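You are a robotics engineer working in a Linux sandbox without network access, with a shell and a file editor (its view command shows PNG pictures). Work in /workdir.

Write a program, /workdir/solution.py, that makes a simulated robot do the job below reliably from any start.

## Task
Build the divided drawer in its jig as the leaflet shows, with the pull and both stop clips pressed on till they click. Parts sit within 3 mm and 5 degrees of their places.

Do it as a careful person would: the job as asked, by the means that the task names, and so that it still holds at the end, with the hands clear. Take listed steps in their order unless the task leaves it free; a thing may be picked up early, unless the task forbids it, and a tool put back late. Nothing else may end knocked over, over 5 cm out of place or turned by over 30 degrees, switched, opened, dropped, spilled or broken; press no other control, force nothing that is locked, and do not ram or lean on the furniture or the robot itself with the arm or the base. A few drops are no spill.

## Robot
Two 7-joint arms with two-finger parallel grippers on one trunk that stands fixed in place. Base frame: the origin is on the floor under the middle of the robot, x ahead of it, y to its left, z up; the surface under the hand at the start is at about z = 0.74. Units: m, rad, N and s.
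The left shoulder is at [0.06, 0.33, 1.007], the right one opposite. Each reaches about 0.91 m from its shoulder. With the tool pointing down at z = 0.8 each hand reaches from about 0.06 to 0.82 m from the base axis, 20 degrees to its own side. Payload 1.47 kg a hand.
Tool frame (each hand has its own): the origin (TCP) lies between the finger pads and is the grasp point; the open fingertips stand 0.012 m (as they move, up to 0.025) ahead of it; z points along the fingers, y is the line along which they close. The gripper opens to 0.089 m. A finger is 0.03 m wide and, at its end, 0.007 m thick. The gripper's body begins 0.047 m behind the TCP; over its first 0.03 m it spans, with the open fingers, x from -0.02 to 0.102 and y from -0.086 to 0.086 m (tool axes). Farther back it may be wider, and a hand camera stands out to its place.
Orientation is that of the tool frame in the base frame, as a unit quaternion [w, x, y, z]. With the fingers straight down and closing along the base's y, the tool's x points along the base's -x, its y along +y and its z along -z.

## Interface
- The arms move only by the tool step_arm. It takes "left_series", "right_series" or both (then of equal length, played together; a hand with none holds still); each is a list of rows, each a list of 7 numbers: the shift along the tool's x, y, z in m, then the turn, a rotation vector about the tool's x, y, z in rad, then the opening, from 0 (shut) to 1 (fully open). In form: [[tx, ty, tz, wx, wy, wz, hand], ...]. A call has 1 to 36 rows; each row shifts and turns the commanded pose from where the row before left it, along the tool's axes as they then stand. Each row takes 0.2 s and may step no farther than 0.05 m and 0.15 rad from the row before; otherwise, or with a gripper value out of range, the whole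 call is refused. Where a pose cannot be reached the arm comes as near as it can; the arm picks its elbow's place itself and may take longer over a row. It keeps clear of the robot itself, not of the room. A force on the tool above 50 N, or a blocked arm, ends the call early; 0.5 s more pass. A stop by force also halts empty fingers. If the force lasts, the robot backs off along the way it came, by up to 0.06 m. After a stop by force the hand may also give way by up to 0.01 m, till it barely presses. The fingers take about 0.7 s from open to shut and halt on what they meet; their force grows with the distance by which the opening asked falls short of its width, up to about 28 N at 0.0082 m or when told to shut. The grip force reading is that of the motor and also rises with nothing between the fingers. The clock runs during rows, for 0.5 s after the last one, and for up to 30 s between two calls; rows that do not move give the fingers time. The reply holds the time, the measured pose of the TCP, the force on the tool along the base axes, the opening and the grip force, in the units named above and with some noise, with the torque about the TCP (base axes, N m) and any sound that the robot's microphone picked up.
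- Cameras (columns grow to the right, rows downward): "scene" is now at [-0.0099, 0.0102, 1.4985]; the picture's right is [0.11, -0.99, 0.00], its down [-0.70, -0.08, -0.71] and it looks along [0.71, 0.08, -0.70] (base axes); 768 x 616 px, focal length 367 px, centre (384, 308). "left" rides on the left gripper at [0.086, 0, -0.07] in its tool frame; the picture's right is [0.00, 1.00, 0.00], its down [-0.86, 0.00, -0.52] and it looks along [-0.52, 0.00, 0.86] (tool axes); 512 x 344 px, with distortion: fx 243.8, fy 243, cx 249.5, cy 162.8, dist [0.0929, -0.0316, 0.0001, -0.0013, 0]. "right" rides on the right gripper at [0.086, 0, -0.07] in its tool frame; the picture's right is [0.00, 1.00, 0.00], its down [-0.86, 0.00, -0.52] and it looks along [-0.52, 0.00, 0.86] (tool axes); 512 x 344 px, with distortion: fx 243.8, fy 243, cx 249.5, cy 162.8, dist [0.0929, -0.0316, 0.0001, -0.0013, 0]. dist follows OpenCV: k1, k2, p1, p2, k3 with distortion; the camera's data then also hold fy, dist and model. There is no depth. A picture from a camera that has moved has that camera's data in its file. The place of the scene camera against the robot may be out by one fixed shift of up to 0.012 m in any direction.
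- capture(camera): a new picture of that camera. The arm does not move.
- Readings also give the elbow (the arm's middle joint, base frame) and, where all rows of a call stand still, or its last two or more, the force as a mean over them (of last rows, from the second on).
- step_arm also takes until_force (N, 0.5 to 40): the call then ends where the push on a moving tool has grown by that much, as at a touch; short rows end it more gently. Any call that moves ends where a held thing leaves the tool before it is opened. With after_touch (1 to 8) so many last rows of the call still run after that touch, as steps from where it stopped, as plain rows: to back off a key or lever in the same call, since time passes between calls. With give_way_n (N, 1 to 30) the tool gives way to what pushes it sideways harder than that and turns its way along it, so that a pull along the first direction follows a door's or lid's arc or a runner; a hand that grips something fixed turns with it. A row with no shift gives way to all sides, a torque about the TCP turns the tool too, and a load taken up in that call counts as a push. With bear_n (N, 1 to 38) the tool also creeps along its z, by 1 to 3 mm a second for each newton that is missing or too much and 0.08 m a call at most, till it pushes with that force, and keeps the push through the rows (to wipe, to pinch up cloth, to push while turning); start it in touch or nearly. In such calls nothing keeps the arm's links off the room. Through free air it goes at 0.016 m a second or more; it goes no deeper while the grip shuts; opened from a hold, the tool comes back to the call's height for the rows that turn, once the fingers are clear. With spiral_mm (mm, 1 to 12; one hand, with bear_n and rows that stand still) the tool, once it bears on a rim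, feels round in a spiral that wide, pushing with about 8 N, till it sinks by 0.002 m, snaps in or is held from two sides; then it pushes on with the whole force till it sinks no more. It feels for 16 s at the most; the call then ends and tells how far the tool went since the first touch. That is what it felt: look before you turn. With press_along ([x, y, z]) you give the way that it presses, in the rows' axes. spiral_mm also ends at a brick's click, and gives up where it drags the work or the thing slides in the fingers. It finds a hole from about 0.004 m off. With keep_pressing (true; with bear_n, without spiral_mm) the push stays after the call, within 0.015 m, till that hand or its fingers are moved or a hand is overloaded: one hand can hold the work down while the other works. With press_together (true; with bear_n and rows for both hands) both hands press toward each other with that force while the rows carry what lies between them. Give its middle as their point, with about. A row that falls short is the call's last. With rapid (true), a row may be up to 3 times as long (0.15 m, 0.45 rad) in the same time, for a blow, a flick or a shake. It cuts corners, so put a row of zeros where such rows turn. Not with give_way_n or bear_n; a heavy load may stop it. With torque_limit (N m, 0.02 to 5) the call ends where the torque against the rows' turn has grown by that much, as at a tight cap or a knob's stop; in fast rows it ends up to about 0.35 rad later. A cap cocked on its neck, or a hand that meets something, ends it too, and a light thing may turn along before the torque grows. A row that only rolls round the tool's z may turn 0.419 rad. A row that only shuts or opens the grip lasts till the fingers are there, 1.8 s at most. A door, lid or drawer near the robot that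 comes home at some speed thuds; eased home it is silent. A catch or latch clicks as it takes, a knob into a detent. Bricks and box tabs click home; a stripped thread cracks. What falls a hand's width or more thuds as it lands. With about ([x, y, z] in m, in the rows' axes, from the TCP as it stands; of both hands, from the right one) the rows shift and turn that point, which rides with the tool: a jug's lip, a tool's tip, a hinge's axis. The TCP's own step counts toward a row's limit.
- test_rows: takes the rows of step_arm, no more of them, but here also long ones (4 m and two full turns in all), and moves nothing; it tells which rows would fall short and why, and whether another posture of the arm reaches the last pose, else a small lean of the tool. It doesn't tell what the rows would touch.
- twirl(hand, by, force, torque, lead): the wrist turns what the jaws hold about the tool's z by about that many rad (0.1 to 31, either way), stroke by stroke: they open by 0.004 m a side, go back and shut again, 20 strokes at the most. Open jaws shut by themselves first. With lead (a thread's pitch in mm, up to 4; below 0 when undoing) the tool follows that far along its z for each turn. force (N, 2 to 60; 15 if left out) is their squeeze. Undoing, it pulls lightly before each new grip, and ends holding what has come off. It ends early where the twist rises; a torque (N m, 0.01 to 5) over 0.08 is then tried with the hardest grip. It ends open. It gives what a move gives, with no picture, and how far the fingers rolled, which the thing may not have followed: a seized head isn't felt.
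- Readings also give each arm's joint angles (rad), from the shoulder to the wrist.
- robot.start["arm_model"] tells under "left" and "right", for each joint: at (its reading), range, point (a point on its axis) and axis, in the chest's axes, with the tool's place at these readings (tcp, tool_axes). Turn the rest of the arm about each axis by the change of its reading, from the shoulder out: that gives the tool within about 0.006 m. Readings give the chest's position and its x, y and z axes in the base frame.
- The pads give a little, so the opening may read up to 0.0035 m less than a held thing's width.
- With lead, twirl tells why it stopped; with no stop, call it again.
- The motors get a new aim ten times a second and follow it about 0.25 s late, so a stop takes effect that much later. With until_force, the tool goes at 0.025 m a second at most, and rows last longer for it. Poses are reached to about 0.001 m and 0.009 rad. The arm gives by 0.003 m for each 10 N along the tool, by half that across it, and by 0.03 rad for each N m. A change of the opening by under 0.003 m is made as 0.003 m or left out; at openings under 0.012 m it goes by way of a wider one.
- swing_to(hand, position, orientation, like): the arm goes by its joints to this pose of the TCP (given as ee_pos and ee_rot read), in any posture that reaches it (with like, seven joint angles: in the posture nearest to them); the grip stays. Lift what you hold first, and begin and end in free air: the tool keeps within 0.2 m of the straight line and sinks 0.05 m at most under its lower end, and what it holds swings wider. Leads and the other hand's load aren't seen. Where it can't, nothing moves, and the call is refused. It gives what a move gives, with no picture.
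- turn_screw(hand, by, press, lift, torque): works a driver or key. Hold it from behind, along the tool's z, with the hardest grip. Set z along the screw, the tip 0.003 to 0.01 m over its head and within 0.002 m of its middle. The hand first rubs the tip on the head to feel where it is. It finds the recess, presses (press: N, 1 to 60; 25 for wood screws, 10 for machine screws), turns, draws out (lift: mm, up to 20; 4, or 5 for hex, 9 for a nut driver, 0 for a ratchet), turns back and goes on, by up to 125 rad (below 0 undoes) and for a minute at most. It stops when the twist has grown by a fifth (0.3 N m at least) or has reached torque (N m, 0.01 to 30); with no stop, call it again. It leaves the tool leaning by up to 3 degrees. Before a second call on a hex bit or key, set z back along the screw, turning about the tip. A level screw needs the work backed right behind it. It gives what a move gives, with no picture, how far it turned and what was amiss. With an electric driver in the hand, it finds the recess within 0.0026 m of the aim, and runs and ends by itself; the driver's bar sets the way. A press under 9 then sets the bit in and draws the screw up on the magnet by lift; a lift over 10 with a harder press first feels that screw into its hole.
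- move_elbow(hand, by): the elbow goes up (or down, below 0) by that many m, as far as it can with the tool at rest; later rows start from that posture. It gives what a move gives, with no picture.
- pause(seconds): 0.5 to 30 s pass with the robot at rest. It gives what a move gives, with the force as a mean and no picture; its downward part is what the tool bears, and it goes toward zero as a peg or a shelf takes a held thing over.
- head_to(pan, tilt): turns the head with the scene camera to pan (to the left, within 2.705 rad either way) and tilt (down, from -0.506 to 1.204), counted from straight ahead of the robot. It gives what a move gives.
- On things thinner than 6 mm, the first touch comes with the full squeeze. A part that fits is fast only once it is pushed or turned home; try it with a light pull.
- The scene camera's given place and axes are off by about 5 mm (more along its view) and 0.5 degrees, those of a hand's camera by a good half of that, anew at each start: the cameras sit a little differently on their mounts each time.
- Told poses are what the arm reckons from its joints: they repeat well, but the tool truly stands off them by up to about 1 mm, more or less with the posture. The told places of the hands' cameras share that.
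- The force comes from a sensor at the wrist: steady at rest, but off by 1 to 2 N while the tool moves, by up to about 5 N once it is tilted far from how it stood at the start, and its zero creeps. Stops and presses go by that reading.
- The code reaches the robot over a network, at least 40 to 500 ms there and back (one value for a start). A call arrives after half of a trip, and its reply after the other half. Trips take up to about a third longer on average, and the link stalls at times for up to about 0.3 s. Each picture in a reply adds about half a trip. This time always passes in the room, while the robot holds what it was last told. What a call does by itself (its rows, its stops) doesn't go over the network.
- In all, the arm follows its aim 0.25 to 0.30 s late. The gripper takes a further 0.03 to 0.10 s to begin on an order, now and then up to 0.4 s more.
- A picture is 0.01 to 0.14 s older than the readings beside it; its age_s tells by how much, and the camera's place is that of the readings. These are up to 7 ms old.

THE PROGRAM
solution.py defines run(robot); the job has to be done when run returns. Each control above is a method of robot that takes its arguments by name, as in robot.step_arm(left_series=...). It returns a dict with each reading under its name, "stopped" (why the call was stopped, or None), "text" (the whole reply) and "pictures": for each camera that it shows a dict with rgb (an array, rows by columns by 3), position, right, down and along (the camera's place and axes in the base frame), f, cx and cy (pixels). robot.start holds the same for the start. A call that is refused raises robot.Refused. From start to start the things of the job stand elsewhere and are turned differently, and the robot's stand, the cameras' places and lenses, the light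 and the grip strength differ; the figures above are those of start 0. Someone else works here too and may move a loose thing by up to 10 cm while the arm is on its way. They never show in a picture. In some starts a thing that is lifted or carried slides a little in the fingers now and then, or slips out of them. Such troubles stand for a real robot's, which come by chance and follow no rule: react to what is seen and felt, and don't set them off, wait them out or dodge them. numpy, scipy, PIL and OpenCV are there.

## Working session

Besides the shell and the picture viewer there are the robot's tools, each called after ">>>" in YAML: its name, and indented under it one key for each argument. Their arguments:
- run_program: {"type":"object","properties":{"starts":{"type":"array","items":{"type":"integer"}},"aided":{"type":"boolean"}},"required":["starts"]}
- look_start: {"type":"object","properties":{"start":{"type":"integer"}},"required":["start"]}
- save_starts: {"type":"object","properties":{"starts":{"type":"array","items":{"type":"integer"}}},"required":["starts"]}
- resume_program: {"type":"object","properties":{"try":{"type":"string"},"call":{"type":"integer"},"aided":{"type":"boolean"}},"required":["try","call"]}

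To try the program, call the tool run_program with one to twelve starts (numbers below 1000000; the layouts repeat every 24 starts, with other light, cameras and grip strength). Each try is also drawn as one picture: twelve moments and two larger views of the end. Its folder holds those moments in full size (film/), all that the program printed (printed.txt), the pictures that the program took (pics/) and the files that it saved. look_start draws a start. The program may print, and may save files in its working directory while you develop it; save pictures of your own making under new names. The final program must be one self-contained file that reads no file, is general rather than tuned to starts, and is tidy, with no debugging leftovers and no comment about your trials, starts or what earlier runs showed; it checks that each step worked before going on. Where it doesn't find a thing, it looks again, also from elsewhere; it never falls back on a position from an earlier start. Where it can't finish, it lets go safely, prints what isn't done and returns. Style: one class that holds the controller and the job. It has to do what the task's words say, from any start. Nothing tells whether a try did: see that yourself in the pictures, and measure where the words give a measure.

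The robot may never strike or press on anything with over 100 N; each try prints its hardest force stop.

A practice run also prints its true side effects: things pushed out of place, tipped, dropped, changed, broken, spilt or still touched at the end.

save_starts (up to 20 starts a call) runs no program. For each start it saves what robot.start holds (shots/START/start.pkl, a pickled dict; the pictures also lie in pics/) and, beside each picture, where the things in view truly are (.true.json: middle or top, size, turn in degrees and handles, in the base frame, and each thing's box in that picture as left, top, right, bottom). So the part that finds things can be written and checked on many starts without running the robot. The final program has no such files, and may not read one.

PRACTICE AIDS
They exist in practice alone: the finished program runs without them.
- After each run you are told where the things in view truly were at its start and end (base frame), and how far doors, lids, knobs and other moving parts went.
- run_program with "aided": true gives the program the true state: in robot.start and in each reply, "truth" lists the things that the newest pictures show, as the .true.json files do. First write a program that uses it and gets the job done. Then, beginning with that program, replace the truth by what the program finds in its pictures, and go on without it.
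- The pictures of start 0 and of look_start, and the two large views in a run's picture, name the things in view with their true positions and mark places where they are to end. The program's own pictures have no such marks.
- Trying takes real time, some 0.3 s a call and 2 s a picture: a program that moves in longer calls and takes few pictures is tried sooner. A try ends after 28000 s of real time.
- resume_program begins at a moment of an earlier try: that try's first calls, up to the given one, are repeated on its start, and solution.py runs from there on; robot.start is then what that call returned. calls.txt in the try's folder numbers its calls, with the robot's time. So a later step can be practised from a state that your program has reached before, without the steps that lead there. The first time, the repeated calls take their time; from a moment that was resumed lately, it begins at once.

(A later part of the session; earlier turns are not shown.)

```bash
cd /workdir && ls && ls src dev && wc -l src/* && cat dev/build.py && cat solution.py
```

```text
dev
pics
runs
shots
solution.py
src
src_016
src_019
start0
dev:
__pycache__
a.png
agg.py
agg2.py
aided.py
allplan.sh
b.png
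body.py
build.py
c.png
cal005.npy
cases.py
col.pkl
col.py
core.py
d.png
data.py
drop.py
e1.py
e2.py
e3.py
e4.py
e5.py
e6.py
ed.py
edges.py
fing.py
grid.py
harness.py
kin.py
l.txt
leaf.json
leafs.py
lg.py
lg.sh
lib0.py
m.py
m0.png
m1.png
mont.py
mounts.pkl
o1.txt
o2.txt
p1.txt
p2.txt
pl.py
plan_test.py
survey_run.py
t.py
t2.py
t20.py
t21.py
t22.py
t23.py
t24.py
t25.py
t26.py
t27.py
t28.py
t29.py
t3.py
t30.py
t4.py
t5.py
t6.py
t7.py
t8.py
t9.py
truth.py
vis0.py
watch.py
whole.py
why.py
whyf.py

src:
a0_head.py
a1_init.py
b_shape.py
c_arm.py
d_move.py
e_plan.py
f_view.py
g_fit.py
h_survey.py
i_find.py
m_job.py
n_job.py
   172 src/a0_head.py
    48 src/a1_init.py
   105 src/b_shape.py
    61 src/c_arm.py
   156 src/d_move.py
   362 src/e_plan.py
   109 src/f_view.py
   157 src/g_fit.py
   115 src/h_survey.py
   314 src/i_find.py
   216 src/m_job.py
   125 src/n_job.py
  1940 total
import glob,sys
def source(): return ''.join(open(f).read() for f in sorted(glob.glob('/workdir/src/*.py')))
def load():
    g={'__name__':'drawer'}; src=source(); open('/workdir/dev/whole.py','w').write(src); exec(compile(src,'/workdir/dev/whole.py','exec'),g); return g
import sys; sys.path.insert(0,"/workdir/dev")
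from watch import run
```

```bash
cd /workdir && cat src/a0_head* src/a1_init* src/b_shape* src/c_arm*
```

```text
"""Builds the divided drawer in its jig, with two arms, three cameras and the sense of touch.

Poses are 4 x 4 matrices in the base frame and lengths are metres, except in the tables of boxes,
which are in millimetres. A part's frame has its origin in the middle of its foot, x along its
length and z up. The jig's frame lies on the bench under the middle of the drawer, x to the back.
"""
import itertools
from contextlib import suppress

import cv2
import numpy as np
from numpy.linalg import inv, norm
from scipy import ndimage
from scipy.spatial import cKDTree
from scipy.spatial.transform import Rotation

MM = 0.001
HANDS = ("left", "right")
BENCH = 0.74
FULL_OPENING = 0.0888
PARTITION = 0.004
TURN_STEP = np.radians(0.5)
# How well a shape's outline may match the pictures.
FAINT, LIKELY, SURE = 0.45, 0.8, 1.15

# Boxes are (x from, x to, y from, y to, z from, z to) and count for both signs of x.
# A shape is its solid boxes less its hollow ones.
WALL = [(0, 150, -8, 8, 0, 68)]
WALL_SLOTS = [(39.1, 47.9, 0, 8, 0, 68), (129.3, 138.7, 4, 8, 0, 68), (128.3, 139.7, 0, 4, 0, 68)]
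SHAPES = {
    "bottom": ([(0, 105, -150, 150, 0, 7), (0, 89, -150, 150, 0, 13.5)], []),
    "felt": ([(0, 87.3, -126.6, 126.6, 13.6, 13.7)], []),
    "front": (WALL, WALL_SLOTS + [(0, 25.5, -8, 8, 65, 68)]),
    "back": (WALL, WALL_SLOTS + [(76.5, 101.5, -8, 8, 65, 68)]),
    "side": ([(0, 89, -6, 6, 0, 61), (89, 92.7, -4.4, 4.4, 0, 61), (92.7, 96.5, -5.3, 5.3, 0, 61)],
             [(27.1, 35.9, 1.2, 6, 0, 61)]),
    "short divider": ([(0, 96, -4, 4, 0, 42)], [(26.75, 36.25, -4, 4, 20, 42)]),
    "long divider": ([(0, 132, -4, 4, 0, 42)], [(38.75, 48.25, -4, 4, 0, 22)]),
    "bin": ([(0, 37.7, -24.8, 24.8, 3, 44), (0, 35.5, -22.5, 22.5, 0, 3)], [(2, 35.5, -22.5, 22.5, 3, 44)]),
    "pull": ([(0, 25, -21, 21, 0, 14)], [(0, 25, 1.5, 18, 0, 11), (0, 25, -18, -1.5, 0, 11)]),
    "clip": ([(0, 12, -11.5, 11.5, 0, 14), (0, 12, -4, 4, 14, 28)], [(0, 12, -8.5, 8.5, 0, 11)]),
    "jig": ([(0, 121, -166, 166, 0, 5), (56, 121, 151, 166, 0, 21), (56, 121, -166, -151, 0, 21),
             (106, 121, 81, 166, 0, 21), (106, 121, -166, -81, 0, 21)], []),
    "rack": ([(0, 65, -24, 24, -4, 0), (45, 65, -24, 24, 0, 18.5)], []),
    "sheet": ([(0, 210, 0, 0.1, 0, 300)], []),
    "leaflet": ([(0, 215, -5, 12, 0, 310)], []),
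    "bench": ([(0, 2000, -2000, 2000, -500, 0)], []),
    "trunk": ([(0, 50, -80, 20, 0, 850), (255, 405, -15, 135, 0, 330)], []),
}
PANELS = ("front", "back", "side", "short divider", "long divider")
PRESS_POINTS = {"pull": (0, 9.75, 14), "clip": (0, 0, 28)}
PULL_SEAMS = (-1.5, -18.3)
# Roll and pitch (degrees) at which parts can lie on the bench, the upright way first.
BOX_RESTS = ((0, 0), (90, 0), (-90, 0), (180, 0), (0, 90), (0, -90))
RESTS = {"bin": BOX_RESTS, "pull": BOX_RESTS, "clip": ((0, 0), (119, 0), (-119, 0), (0, 90), (0, -90)),
         **dict.fromkeys(PANELS, BOX_RESTS[:3])}
SYMMETRIC = ("short divider", "long divider", "bin", "clip")

# The leaflet's steps: name, shape, colour, place in the jig (mm, mm, mm, degrees), and how far
# the part has to go down (mm) from where it first meets the others.
STEPS = [
    ("back", "back", "pale", (97, 0, 7, 90), 14),
    ("front", "front", "white", (-97, 0, 7, -90), 14),
    ("left side", "side", "pale", (0, 134, 13.7, 180), 61.3),
    ("right side", "side", "pale", (0, -134, 13.7, 0), 61.3),
    ("right short divider", "short divider", "brown", (0, -43.5, 13.7, 0), 61.3),
    ("left short divider", "short divider", "brown", (0, 43.5, 13.7, 0), 61.3),
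    ("far long divider", "long divider", "brown", (31.5, 0, 13.7, 90), 61.3),
    ("near long divider", "long divider", "brown", (-31.5, 0, 13.7, 90), 61.3),
    ("green bin", "bin", "green", (62.2, 87.7, 13.7, 90), 61.3),
    ("yellow bin", "bin", "yellow", (62.2, 0, 13.7, 90), 61.3),
    ("blue bin", "bin", "blue", (62.2, -87.7, 13.7, 90), 61.3),
    ("pull", "pull", "white", (-106.75, 0, 61, -90), 14),
    ("left clip", "clip", "orange", (97, 89, 61, 90), 14),
    ("right clip", "clip", "orange", (97, -89, 61, 90), 14),
]

# Colours against the bench's, as logarithms: red over green, blue over green and brightness; the direction
# (degrees) in which the first two vary most; and how much they vary along it, across it and in brightness.
COLOURS = {
    "bench": (0, 0, -0.03, 115, 0.03, 0.012, 0.16),
    "beech": (0.1, -0.12, -0.5, 115, 0.055, 0.025, 0.32),
    "pale": (0.06, -0.16, -0.17, 117, 0.12, 0.018, 0.27),
    "white": (-0.04, 0.105, -0.1, 120, 0.04, 0.014, 0.25),
    "brown": (0.23, -0.18, -0.67, 123, 0.11, 0.03, 0.33),
    "felt": (-0.12, 0.07, -0.3, 110, 0.03, 0.018, 0.18),
    "green": (-0.46, -0.31, -0.75, 30, 0.17, 0.09, 0.45),
    "yellow": (0.15, -0.95, -0.32, 96, 0.35, 0.07, 0.3),
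    "blue": (-0.42, 0.45, -0.63, 139, 0.17, 0.06, 0.42),
    "orange": (0.36, -0.62, -0.13, 118, 0.24, 0.06, 0.22),
    "finger": (0.03, -0.03, -1.25, 120, 0.06, 0.03, 0.3),
}

# The outline of a finger as its camera sees it: edges from the middle of the pad's end, anticlockwise.
FINGER_EDGES = [((7.05, 14, -27), (7.05, 14, -12)), ((15.15, 7.03, -17), (15.15, 7.03, -3)),
                ((14.7, 6.3, -1.2), (14.7, 2.7, -1.2)), ((11, 0.13, -0.57), (-11, 0.13, -0.57)),
                ((-15.4, 0.15, -5), (-15.4, 0.15, -28))]

# What lies behind the fingers, in the tool's frame: palm, body, wrist, plug, camera and its stalk.
HAND_BODY = [(-25, 35, -55, 55, -60, -44), (-41, 41, -55, 55, -150, -58), (-41, 41, -41, 41, -240, -150),
             (-60, -40, -21, 21, -121, -77), (69, 113, -24, 24, -100, -63), (40, 70, -12, 12, -135, -85)]


def shift(x=0.0, y=0.0, z=0.0):
    pose = np.eye(4)
    pose[:3, 3] = x, y, z
    return pose


def twist(vector):
    pose = np.eye(4)
    pose[:3, :3] = cv2.Rodrigues(np.asarray(vector, float))[0]
    return pose


def turn(axis, degrees):
    return twist(np.eye(3)["xyz".index(axis)] * np.radians(degrees))


def rotation_vector(pose):
    return Rotation.from_matrix(pose[:3, :3]).as_rotvec()


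def carry(pose, points):
    return points @ np.swapaxes(pose[..., :3, :3], -1, -2) + pose[..., None, :3, 3]


def unit(vectors):
    return vectors / (norm(vectors, axis=-1, keepdims=True) + 1e-12)


def nudges(frame, steps):
    """Motions by these steps (a shift and a rotation vector each) along and about a frame's axes."""
    poses = np.tile(np.eye(4), (len(steps), 1, 1))
    poses[:, :3, :3], poses[:, :3, 3] = Rotation.from_rotvec(steps[:, 3:]).as_matrix(), steps[:, :3]
    return frame @ poses @ inv(frame)


def spread(x, y, z, roll=0.0, pitch=0.0, yaw=0.0):
    """How far a pose may be off, from millimetres and degrees."""
    return np.r_[np.array([x, y, z]) * MM, np.radians([roll, pitch, yaw])] + 1e-7


def heading(pose):
    return np.degrees(np.arctan2(pose[1, 0], pose[0, 0]))


def tilt(pose):
    return np.degrees(np.arccos(np.clip(pose[2, 2], -1, 1)))


def attitude(pose):
    """Roll and pitch in degrees."""
    return np.degrees(np.arctan2(pose[2, 1], pose[2, 2])), -np.degrees(np.arcsin(np.clip(pose[2, 0], -1, 1)))


def other_hand(hand):
    return HANDS[hand == "left"]


class Record:
    """A few named values."""

    def __init__(self, **values):
        vars(self).update(values)


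class Setback(Exception):
    """A step did not work; the message says how."""


class DrawerBuilder:
    """The controller of both arms, and the job."""

    def __init__(self, robot):
        self.robot = robot
        self.now = robot.start
        self.arms = {hand: self.read_arm(hand) for hand in HANDS}
        self.aim = {hand: self.tool(hand) for hand in HANDS}
        self.opening = {hand: self.width(hand) for hand in HANDS}
        self.mounts = {camera: np.eye(4) for camera in HANDS + ("scene",)}
        self.cameras = {hand: inv(self.aim[hand]) @ self.camera_pose(robot.start["pictures"][hand]) for hand in HANDS}
        self.shapes = {kind: self.make_shape(*boxes) for kind, boxes in SHAPES.items()}
        self.shapes["pull"].edges = np.vstack([self.shapes["pull"].edges,
                                               np.array([[(-25, y, 14), (25, y, 14)] for y in PULL_SEAMS]) * MM])
        self.skins = {}
        self.clicks = 0
        self.bare = np.array([(x, y, 0.1) for x in np.arange(0.45, 0.8, 0.02) for y in np.arange(-0.55, 0.55, 0.02)])
        self.balance = {}
        self.chance = np.random.default_rng(0)
        self.jig = self.overview = None
        self.fixtures = []
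        self.bench = self.add_fixture("bench", shift(z=BENCH))
        self.add_fixture("trunk", shift(z=BENCH) @ turn("z", -90))
        self.parts = [Record(name=name, kind=kind, colour=colour, drop=drop * MM, pose=None, hand=None, grip=None,
                             grasp=None, seen=None, stood=None, edges=None, planned=None, tried=[], misfits=0,
                             place=shift(x * MM, y * MM, z * MM) @ turn("z", yaw), shaken=False, clicked=False, done=False)
                      for name, kind, colour, (x, y, z, yaw), drop in STEPS]

    def add_fixture(self, kind, pose):
        self.fixtures.append(Record(name=kind, kind=kind, pose=pose, hand=None))
        return self.fixtures[-1]

    # ------------------------------------------------------------------ readings

    def tool(self, hand):
        w, x, y, z = self.now[hand + "_ee_rot"]
        pose = shift(*self.now[hand + "_ee_pos"])
        pose[:3, :3] = Rotation.from_quat([x, y, z, w]).as_matrix()
        return pose

    def joints(self, hand):
        return np.array(self.now[hand + "_joint angles"])

    def force(self, hand):
        return np.array(self.now[hand + "_ft_force"])

    def width(self, hand):
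        return self.now[hand + "_grip_width"]

    # ------------------------------------------------------------------ shapes and room

    @staticmethod
    def box_skin(boxes, spacing):
        """Points all over the faces of boxes."""
        points = []
        for box in boxes:
            lines = [np.linspace(a, b, int((b - a) / spacing) + 2) for a, b in box.reshape(3, 2)]
            grid = np.stack(np.meshgrid(*lines, indexing="ij"), -1).reshape(-1, 3)
            points.append(grid[((grid == box[0::2]) | (grid == box[1::2])).any(1)])
        return np.vstack(points)

    def make_shape(self, solid, hollow):
        """The boxes that fill a shape, points on its skin, and the ends of its edges."""
        solid, hollow = ([np.array(box) * MM for a, b, *rest in boxes for box in ((a, b, *rest), (-b, -a, *rest))]
                         for boxes in (solid, hollow))
        cuts = [np.unique([box[2 * k:2 * k + 2] for box in solid + hollow]) for k in range(3)]
        middles = np.stack(np.meshgrid(*[(c[1:] + c[:-1]) / 2 for c in cuts], indexing="ij"), -1)
        filled = np.zeros(middles.shape[:3], bool)
        for boxes, value in ((solid, True), (hollow, False)):
            for box in boxes:
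                filled[((middles > box[0::2]) & (middles < box[1::2])).all(-1)] = value
        cells = []
        for j, k in np.ndindex(filled.shape[1:]):
            for run, in ndimage.find_objects(ndimage.label(filled[:, j, k])[0]):
                cells.append([*cuts[0][[run.start, run.stop]], *cuts[1][j:j + 2], *cuts[2][k:k + 2]])
        edges = []
        for axis in range(3):
            first, second = (axis + 1) % 3, (axis + 2) % 3
            padded = np.pad(filled.transpose(axis, first, second), ((0, 0), (1, 1), (1, 1))).astype(int)
            count = padded[:, 1:, 1:] + padded[:, :-1, 1:] + padded[:, 1:, :-1] + padded[:, :-1, :-1]
            for j, k in np.ndindex(count.shape[1:]):
                for run, in ndimage.find_objects(ndimage.label(count[:, j, k] % 2)[0]):
                    edges.append([np.roll([end, cuts[first][j], cuts[second][k]], axis)
                                  for end in cuts[axis][[run.start, run.stop]]])
        shape = self.block(np.array(cells))
        shape.skin, shape.edges = self.box_skin(shape.cells, max(0.014, shape.size.max() / 25)), np.array(edges)
        return shape

    @staticmethod
    def block(cells):
        low, high = cells[:, 0::2].min(0), cells[:, 1::2].max(0)
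        return Record(cells=cells, size=high - low, middle=(low + high) / 2)

    @staticmethod
    def fingertip(opening):
        """How far the fingertips stand ahead of the TCP."""
        return np.sqrt(0.055 ** 2 - (opening / 2 - 0.009) ** 2) - 0.0299

    def finger_boxes(self, opening):
        tip, half = self.fingertip(opening) / MM, opening / 2 / MM
        boxes = [(-15.6, 15.6, half, half + 7, tip - 38, tip), (-9.5, 9.5, half, half + 13, tip - 40, tip - 9),
                 (-10, 10, half, half + 19, tip - 60, tip - 37), (-10, 10, half, half + 33, -45, -25),
                 (-12, 12, 10, min(half + 52, 87), -60, -32)]
        return np.array([box for a, b, c, d, e, f in boxes for box in ((a, b, c, d, e, f), (a, b, -d, -c, e, f))]) * MM

    def hand_skin(self, opening):
        key = round(opening / MM)
        if key not in self.skins:
            self.skins[key] = np.vstack([self.box_skin(self.finger_boxes(key * MM), 0.008),
                                         self.box_skin(np.array(HAND_BODY) * MM, 0.014)])
        return self.skins[key]

    def things(self, but=None):
        """All that stands on the bench, as far as it is known."""
        return [thing for thing in self.fixtures + self.parts
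                if thing.pose is not None and thing.hand is None and thing is not but]

    def obstacles(self, hand):
        """All that a hand has to keep off: the things on the bench, the other hand and its load."""
        other = other_hand(hand)
        self.shapes[other] = self.block(np.vstack([self.finger_boxes(self.width(other)), np.array(HAND_BODY) * MM]))
        load = [Record(kind=part.kind, pose=self.tool(other) @ part.grip) for part in self.parts if part.hand == other]
        return self.things() + load + [Record(kind=other, pose=self.tool(other))]

    def middle(self, thing, pose=None):
        return carry(thing.pose if pose is None else pose, self.shapes[thing.kind].middle[None])[0]

    def clearance(self, kind, pose, things):
        return self.gaps(carry(pose, self.shapes[kind].skin), things).min()

    def gaps(self, points, things, reach=0.06):
        """Each point's distance from the nearest of the things, up to reach."""
        gaps = np.full(len(points), reach)
        middle, extent = (points.max(0) + points.min(0)) / 2, np.ptp(points, axis=0) / 2
        for thing in things:
            shape, spin, origin = self.shapes[thing.kind], thing.pose[:3, :3], thing.pose[:3, 3]
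            half = shape.size / 2 + reach
            if (np.abs((middle - origin) @ spin - shape.middle) > half + extent @ np.abs(spin)).any():
                continue
            local = (points - origin) @ spin
            near = (np.abs(local - shape.middle) < half).all(1)
            if near.any():
                outside = np.maximum(shape.cells[:, 0::2] - local[near, None], local[near, None] - shape.cells[:, 1::2])
                gaps[near] = np.minimum(gaps[near], norm(np.maximum(outside, 0), axis=2).min(1))
        return gaps

    def is_clear(self, hand, joints, tool, points, things, margin):
        """Whether the forearm, and these points that ride with the tool, keep off the things and the other shoulder."""
        pivots = self.forward(hand, joints)[1]
        arm = np.vstack([np.linspace(pivots[3], pivots[4], 8), pivots[6]])
        return (norm(arm - self.arms[other_hand(hand)].shoulder, axis=1).min() > 0.225
                and self.gaps(carry(tool, points), things, margin).min() >= margin
                and self.gaps(arm, [thing for thing in things if thing.kind != "trunk"], 0.06).min() >= 0.06)

    # ------------------------------------------------------------------ kinematics

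    def read_arm(self, hand):
        start = self.robot.start
        model = start["arm_model"][hand]
        chest = shift(*start["chest position"])
        chest[:3, :3] = np.transpose(start["chest axes"])
        tool = shift(*model["tcp"])
        tool[:3, :3] = Rotation.from_matrix(np.transpose(model["tool_axes"])).as_matrix()
        tool = chest @ tool
        points, axes = carry(chest, np.array(model["point"])), np.array(model["axis"]) @ chest[:3, :3].T
        wrist = carry(inv(tool), points)[4]
        return Record(at=np.array(model["at"]), limits=np.transpose(model["range"]) + [[0.09], [-0.09]], tool=tool,
                      points=points, axes=axes / norm(axes, axis=1, keepdims=True), shoulder=points[0],
                      length=-wrist[2], offset=norm(wrist[:2]),
                      span=norm(points[3] - points[0]) + norm(points[4] - points[3]) - 0.011)

    def forward(self, hand, joints):
        """The tool's pose, and a point on each joint's axis and its direction."""
        arm = self.arms[hand]
        spin, offset, points, axes = np.eye(3), np.zeros(3), np.empty((7, 3)), np.empty((7, 3))
        for k in range(7):
            points[k], axes[k] = spin @ arm.points[k] + offset, spin @ arm.axes[k]
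            spin = spin @ cv2.Rodrigues(arm.axes[k] * (joints[k] - arm.at[k]))[0]
            offset = points[k] - spin @ arm.points[k]
        whole = shift(*offset)
        whole[:3, :3] = spin
        return whole @ arm.tool, points, axes

    def slack(self, hand, tool):
        """How much farther the arm could comfortably stretch."""
        arm = self.arms[hand]
        flange = tool[:3, 3] - arm.length * tool[:3, 2] - arm.shoulder
        ahead = flange @ tool[:3, 2]
        return arm.span - np.hypot(ahead, norm(flange - ahead * tool[:3, 2]) - arm.offset)

    def solve(self, hand, tool, seed=None):
        """Joint angles for a pose with the elbow as upright as may be, or None."""
        arm = self.arms[hand]
        low, high = arm.limits
        if self.slack(hand, tool) < -0.003:
            return None
        if seed is None:
            flange = tool[:3, 3] - arm.length * tool[:3, 2] - arm.shoulder
            seed = np.array([-np.arctan2(flange[1], flange[0]), 0.3, 0, 1.5, 0, 1, 0])
            rest = inv(self.forward(hand, seed)[0]) @ tool
            seed[6] = -np.arctan2(rest[1, 0] - rest[0, 1], rest[0, 0] + rest[1, 1])
        joints = np.clip(seed, low, high)
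        for _ in range(60):
            now, points, axes = self.forward(hand, joints)
            error = np.r_[tool[:3, 3] - now[:3, 3], 0.3 * rotation_vector(tool @ inv(now)), -0.003 * joints[2]]
            slopes = np.vstack([np.cross(axes, now[:3, 3] - points).T, 0.3 * axes.T, 0.003 * np.eye(7)[2]])
            for _ in range(2):
                step = np.linalg.solve(slopes.T @ slopes + 1e-5 * np.eye(7), slopes.T @ error)
                slopes[:, ((joints <= low) & (step < 0)) | ((joints >= high) & (step > 0))] = 0
            joints = np.clip(joints + step / max(1, np.abs(step).max() / 0.3), low, high)
            if np.abs(step).max() < 0.002:
                break
        easy = abs(joints[2]) < 0.9 and abs(joints[4]) < 2.2 and -1.4 < joints[5] < 2.4
        return joints if easy and norm(error[:6]) < MM else None
```

```bash
cd /workdir && cat src/d_move* src/f_view*
```

```text
    # ------------------------------------------------------------------ motion

    def held(self, hand):
        return next((part for part in self.parts if part.hand == hand), None)

    def load(self, hand):
        """Points on the hand and on what it holds, in the tool's frame."""
        part = self.held(hand)
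        points = self.hand_skin(self.width(hand))
        return points if part is None else np.vstack([points, carry(part.grip, self.shapes[part.kind].skin)])

    def holds(self, hand, grasp):
        return max(grasp.least - 0.0035, grasp.least / 2) < self.width(hand) < grasp.width + 0.0035

    def heed(self, hand, reply):
        """Takes in the reply to a move, and returns why it stopped early, if it did."""
        self.now = reply
        self.clicks += any(sound in str(reply.get("heard")) for sound in ("snap", "click"))
        short = "out of reach" in reply["text"]
        if reply["stopped"] or short:
            self.aim[hand] = self.tool(hand)
        for part in self.parts:
            if part.hand and self.opening[part.hand] == 0 and self.width(part.hand) < part.grasp.least / 2:
                part.seen = self.tool(part.hand) @ part.grip
                part.hand = part.pose = None
                self.shake()
                raise Setback(f"the {part.name} slipped out of the fingers")
        if short:
            raise Setback(f"the {hand} arm fell short")
        return reply["stopped"]

    def follow(self, hand, poses, pace, rest=0, **options):
        """Moves the tool in straight lines through poses, then waits `rest` rows. Returns why it stopped, if it did."""
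        grip, rows = min(self.opening[hand] / FULL_OPENING, 1.0), []
        for start, end in zip([self.aim[hand]] + poses, poses):
            way, spin = (end - start)[:3, 3], rotation_vector(inv(start) @ end)
            count = max(1, int(np.ceil(max(norm(way) / pace, norm(spin) / 0.1) - 1e-6)))
            rows += [np.r_[way @ (start @ twist(spin * k / count))[:3, :3] / count, spin / count, grip].tolist()
                     for k in range(count)]
        rows += [[0.0] * 6 + [grip]] * rest
        for first in range(0, len(rows), 36):
            if self.heed(hand, self.robot.step_arm(**{hand + "_series": rows[first:first + 36]}, **options)):
                return self.now["stopped"]
        self.aim[hand] = poses[-1]
        return None

    def glide(self, hand, pose=None, opening=None, pace=0.015, **options):
        if opening is not None:
            self.opening[hand] = opening
        return self.follow(hand, [self.aim[hand] if pose is None else pose], pace, **options)

    def lift(self, hand, height, **options):
        return self.glide(hand, shift(z=height) @ self.aim[hand], **options)

    def settle(self, hand, pose):
        """Brings the measured pose as near to this one as the arm's steps allow."""
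        self.glide(hand, pose, rest=2)
        for _ in range(3):
            tool = self.tool(hand)
            way = np.round(0.92 * (pose - tool)[:3, 3] / MM) * MM
            spin = np.round(0.92 * rotation_vector(pose @ inv(tool)) / TURN_STEP) * TURN_STEP
            if not (way.any() or spin.any()):
                break
            aim = twist(spin) @ self.aim[hand]
            aim[:3, 3] = self.aim[hand][:3, 3] + way
            self.glide(hand, aim, rest=2)

    def route(self, hand, start, end, points, things, splits=2):
        """Postures to swing through from one posture to another, clear of all things, or None."""
        path = np.linspace(start, end, int(np.abs(end - start).max() / 0.06) + 3)
        tools = np.array([self.forward(hand, joints)[0] for joints in path])
        places = tools[:, :3, 3]
        astray = norm(places - np.linspace(places[0], places[-1], len(path)), axis=1).max()
        sag = places[[0, -1], 2].min() - places[:, 2].min()
        margin = np.clip(min(self.gaps(carry(tool, points), things).min() for tool in tools[[0, -1]]) - 0.003, MM, 0.02)
        if astray < 0.25 and sag < 0.07 and all(
                self.is_clear(hand, joints, tool, points, things, margin) for joints, tool in zip(path, tools)):
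            return [end] if astray < 0.15 and sag < 0.035 else list(np.linspace(start, end, 4)[1:])
        inward = (self.arms[hand].shoulder - places.mean(0)) * [1, 1, 0]
        for up, back, share in itertools.product((0.02, 0.08, 0.16), (0.03, 0.1), (0.5, 0, 1)) if splits else ():
            k = round(share * (len(path) - 1))
            middle = shift(*inward / norm(inward) * back) @ tools[k]
            middle[2, 3] = places[[0, k, -1], 2].max() + up
            between = self.solve(hand, middle, path[k])
            if between is not None and self.is_clear(hand, between, middle, points, things, 0.025):
                first = self.route(hand, start, between, points, things, splits - 1)
                second = first and self.route(hand, between, end, points, things, splits - 1)
                if second:
                    return first + second
        return None

    def swing(self, hand, pose, seed=None):
        """Takes the tool to a pose in free air, by the joints."""
        end = self.solve(hand, pose, seed)
        if end is None:
            raise Setback(f"the {hand} arm does not reach that far")
        route = self.route(hand, self.joints(hand), end, self.load(hand), self.obstacles(hand))
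        if route is None:
            self.now = self.robot.move_elbow(hand=hand, by=0.15)
            route = self.route(hand, self.joints(hand), end, self.load(hand), self.obstacles(hand))
        if route is None:
            raise Setback(f"the {hand} arm finds no free way")
        for joints in route:
            goal = pose if joints is route[-1] else self.forward(hand, joints)[0]
            if self.held(hand) and self.carry_leg(hand, joints, goal) or self.swing_leg(hand, joints, goal):
                raise Setback(f"the {hand} arm was stopped on its way")

    def carry_leg(self, hand, joints, pose):
        """Covers a swing's way in rows, which is gentler on a load."""
        path = np.linspace(self.joints(hand), joints, 40)
        tools = [self.forward(hand, between)[0] for between in path]
        steps = [max(norm((b - a)[:3, 3]) / 0.025, norm(rotation_vector(inv(a) @ b)) / 0.1) for a, b in zip(tools, tools[1:])]
        count = int(np.ceil(1.1 * sum(steps)))
        shares = np.interp(np.linspace(0, sum(steps), count + 1)[1:-1], np.cumsum([0] + steps), np.linspace(0, 1, 40))
        return self.follow(hand, [self.forward(hand, path[0] + share * (joints - path[0]))[0] for share in shares] + [pose], 0.03)

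    def swing_leg(self, hand, joints, pose):
        """One swing; while it is refused, the same way is covered piece by piece in straight lines."""
        if np.abs(self.joints(hand) - joints).max() < 0.4 and norm((self.tool(hand) - pose)[:3, 3]) < 0.004:
            return self.glide(hand, pose) if self.aim[hand] is not pose else None
        x, y, z, w = Rotation.from_matrix(pose[:3, :3]).as_quat().tolist()
        for between in np.linspace(self.joints(hand), joints, 6)[1:]:
            try:
                reply = self.robot.swing_to(hand=hand, position=pose[:3, 3].tolist(), orientation=[w, x, y, z],
                                            like=joints.tolist())
            except self.robot.Refused:
                if self.glide(hand, self.forward(hand, between)[0], pace=0.025):
                    return self.now["stopped"]
            else:
                self.aim[hand] = pose
                return self.heed(hand, reply)
        return self.glide(hand, pose)

    def rise(self, hand):
        top = self.overhead(hand, self.aim[hand], self.load(hand))
        if norm((top - self.aim[hand])[:3, 3]) > 0.004:
            self.glide(hand, top)

    def travel(self, hand, pose, seed=None, opening=None):
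        """Up, across and down to a pose, with the other arm out of the way."""
        self.park(other_hand(hand))
        near = norm((pose - self.aim[hand])[:3, 3]) < 0.02 and norm(rotation_vector(inv(pose) @ self.aim[hand])) < 0.25
        if not near:
            self.rise(hand)
            self.swing(hand, self.overhead(hand, pose, self.load(hand)), seed)
        if self.glide(hand, pose, opening, rest=1):
            raise Setback(f"the {hand} arm was stopped on its way down")

    def park(self, hand):
        """Draws an arm back beside its shoulder, out of the other's way and out of the head's view."""
        side = 1 if hand == "left" else -1
        pose = shift(*self.arms[hand].shoulder + [0.14, 0.22 * side, 0.045]) @ turn("z", 20 * side) @ turn("x", 180)
        if norm((pose - self.aim[hand])[:3, 3]) > 0.01:
            self.rise(hand)
            self.swing(hand, pose)

    # ------------------------------------------------------------------ cameras

    @staticmethod
    def camera_pose(picture):
        pose = shift(*picture["position"])
        pose[:3, :3] = Rotation.from_matrix(np.transpose([picture[key] for key in ("right", "down", "along")])).as_matrix()
        return pose

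    def see(self, camera):
        return self.make_view(camera, self.robot.capture(camera=camera)["pictures"][camera])

    def make_view(self, camera, picture):
        """A picture freed of distortion, with its camera's true pose and the pixels that no finger covers."""
        lens = np.array([[picture["f"], 0, picture["cx"]], [0, picture.get("fy", picture["f"]), picture["cy"]], [0, 0, 1]])
        rgb, distortion = np.asarray(picture["rgb"], np.float32), np.array(picture.get("dist", np.zeros(5)), float)
        maps = cv2.initUndistortRectifyMap(lens, distortion, None, lens, rgb.shape[1::-1], cv2.CV_32FC1)
        free = cv2.remap(np.ones(rgb.shape[:2], np.uint8), *maps, cv2.INTER_NEAREST)
        view = Record(camera=camera, pose=self.camera_pose(picture) @ self.mounts[camera], lens=lens, maps={},
                      image=np.clip(cv2.remap(rgb, *maps, cv2.INTER_CUBIC, borderMode=cv2.BORDER_REPLICATE), 0, 255))
        if camera in HANDS:
            view.tool, view.opening = self.camera_pose(picture) @ inv(self.cameras[camera]), self.width(camera)
            free[self.cover(view, view.tool, self.finger_boxes(view.opening)) > 0] = 0
        view.free = cv2.erode(free, np.ones((5, 5), np.uint8), borderValue=0, borderType=cv2.BORDER_CONSTANT) > 0
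        view.tints = self.tints(view)
        return view

    def tints(self, view):
        """For each colour, how likely each pixel is to have it. The bare bench sets the white balance."""
        red, green, blue = np.log(cv2.GaussianBlur(view.image, (0, 0), 0.8) + 4).transpose(2, 0, 1)
        tones = np.dstack([red - green, blue - green, np.maximum(np.maximum(red, green), blue)])
        places = np.c_[self.bare[:, :2], np.full(len(self.bare), BENCH + MM)][self.bare[:, 2] > 0.02]
        places = places[self.pick(view.free, self.project(view, places)[0])]
        places = places[~self.hidden(view.pose[:3, 3], places, self.things())]
        if len(places) > 40 or view.camera not in self.balance:
            samples = self.pick(tones, self.project(view, places)[0]) if len(places) else tones[view.free]
            self.balance[view.camera] = np.median(samples, axis=0)
        view.tones = tones = tones - self.balance[view.camera]
        odds = {}
        for colour, (*middle, angle, along, across, bright) in COLOURS.items():
            axes = np.float32(turn("z", angle)[:3, :3] / [along, across, bright])
            odds[colour] = (1 + (((tones - np.float32(middle)) @ axes) ** 2).sum(2) / 8) ** -5.5 / (along * across * bright)
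        odds["bench"] *= 3
        total = sum(odds.values()) + 0.05
        return {colour: np.float16(value / total) for colour, value in odds.items()}

    @staticmethod
    def project(view, points):
        """Pixels and depths of points."""
        local = (points - view.pose[:3, 3]) @ (view.pose[:3, :3] @ view.lens.T)
        return local[..., :2] / np.maximum(local[..., 2:], 0.005), local[..., 2]

    @staticmethod
    def cast(view, pixels, height):
        """The points at a height that pixels show."""
        rays = np.c_[pixels, np.ones(len(pixels))] @ inv(view.lens).T @ view.pose[:3, :3].T
        return view.pose[:3, 3] + rays * (height - view.pose[2, 3]) / np.minimum(rays[:, 2:], -1e-3)

    @staticmethod
    def pick(image, pixels):
        """An image's values at the nearest pixels; those outside get the values of its border."""
        columns, rows = (np.clip(pixels[..., k] + 0.5, 0, image.shape[1 - k] - 1).astype(int) for k in (0, 1))
        return image[rows, columns]

    def cover(self, view, pose, boxes):
        """The pixels that boxes cover."""
        mask = np.zeros(view.image.shape[:2], np.uint8)
        for box in boxes:
            pixels, depths = self.project(view, carry(pose, np.array(list(itertools.product(*box.reshape(3, 2))))))
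            if depths.max() > 0.02:
                cv2.fillConvexPoly(mask, cv2.convexHull(np.round(pixels * 4).astype(np.int32)), 1, shift=2)
        return mask

    def hidden(self, eye, points, things):
        """Which of the points are hidden from an eye by one of the things."""
        hidden = np.zeros(len(points), bool)
        for thing in (thing for thing in things if thing.kind not in ("trunk", "bench")):
            shape, inward = self.shapes[thing.kind], inv(thing.pose)
            start = carry(inward, eye[None])[0]
            rays = carry(inward, points) - start + 1e-12
            rows = np.arange(len(points))
            for cells in (np.c_[shape.middle - shape.size / 2, shape.middle + shape.size / 2].reshape(1, 6), shape.cells):
                ends = (cells.reshape(-1, 3, 2) - start[:, None]) / rays[rows, None, :, None]
                enter, leave = ends.min(3).max(2), ends.max(3).min(2)
                rows = rows[((enter < leave) & (leave > 0) & (enter < 1 - 0.0006 / norm(rays[rows], axis=1)[:, None])).any(1)]
            hidden[rows] = True
        return hidden

    def viewpoints(self, hand, target, distance, count, things):
        """Tool poses from which a hand's camera sees a point, as unlike each other as may be."""
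        found, skin = [], self.hand_skin(FULL_OPENING)
        for lean, facing in itertools.product((5, 20, 35, 50), range(0, 360, 30)):
            tool = turn("z", facing) @ turn("y", -lean) @ turn("x", 180)
            camera = tool @ self.cameras[hand]
            for extra in (0, 0.05, 0.1, 0.17):
                eye = target - (distance + extra) * camera[:3, 2]
                tool[:3, 3] = eye - camera[:3, 3]
                joints, top = self.solve(hand, tool), self.overhead(hand, tool, skin)
                if (joints is not None and joints[3] < 2.7 and self.solve(hand, top, joints) is not None
                        and all(self.is_clear(hand, joints, pose, skin, things, 0.025) for pose in (tool, top))):
                    cost = lean / 400 + abs(joints[6]) / 50 + 3 * extra + 0.5 * self.hidden(eye, target[None], things)[0]
                    found.append(Record(tool=tool, joints=joints, along=camera[:3, 2], cost=cost))
                    break
        chosen = []
        while found and len(chosen) < count:
            chosen.append(max(found, key=lambda spot: -spot.cost + min(
                [0.7] + [norm(spot.along - other.along) for other in chosen])))
            found = [spot for spot in found if norm(spot.along - chosen[-1].along) > 0.15]
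        return sorted(chosen, key=lambda spot: spot.joints[6])
```

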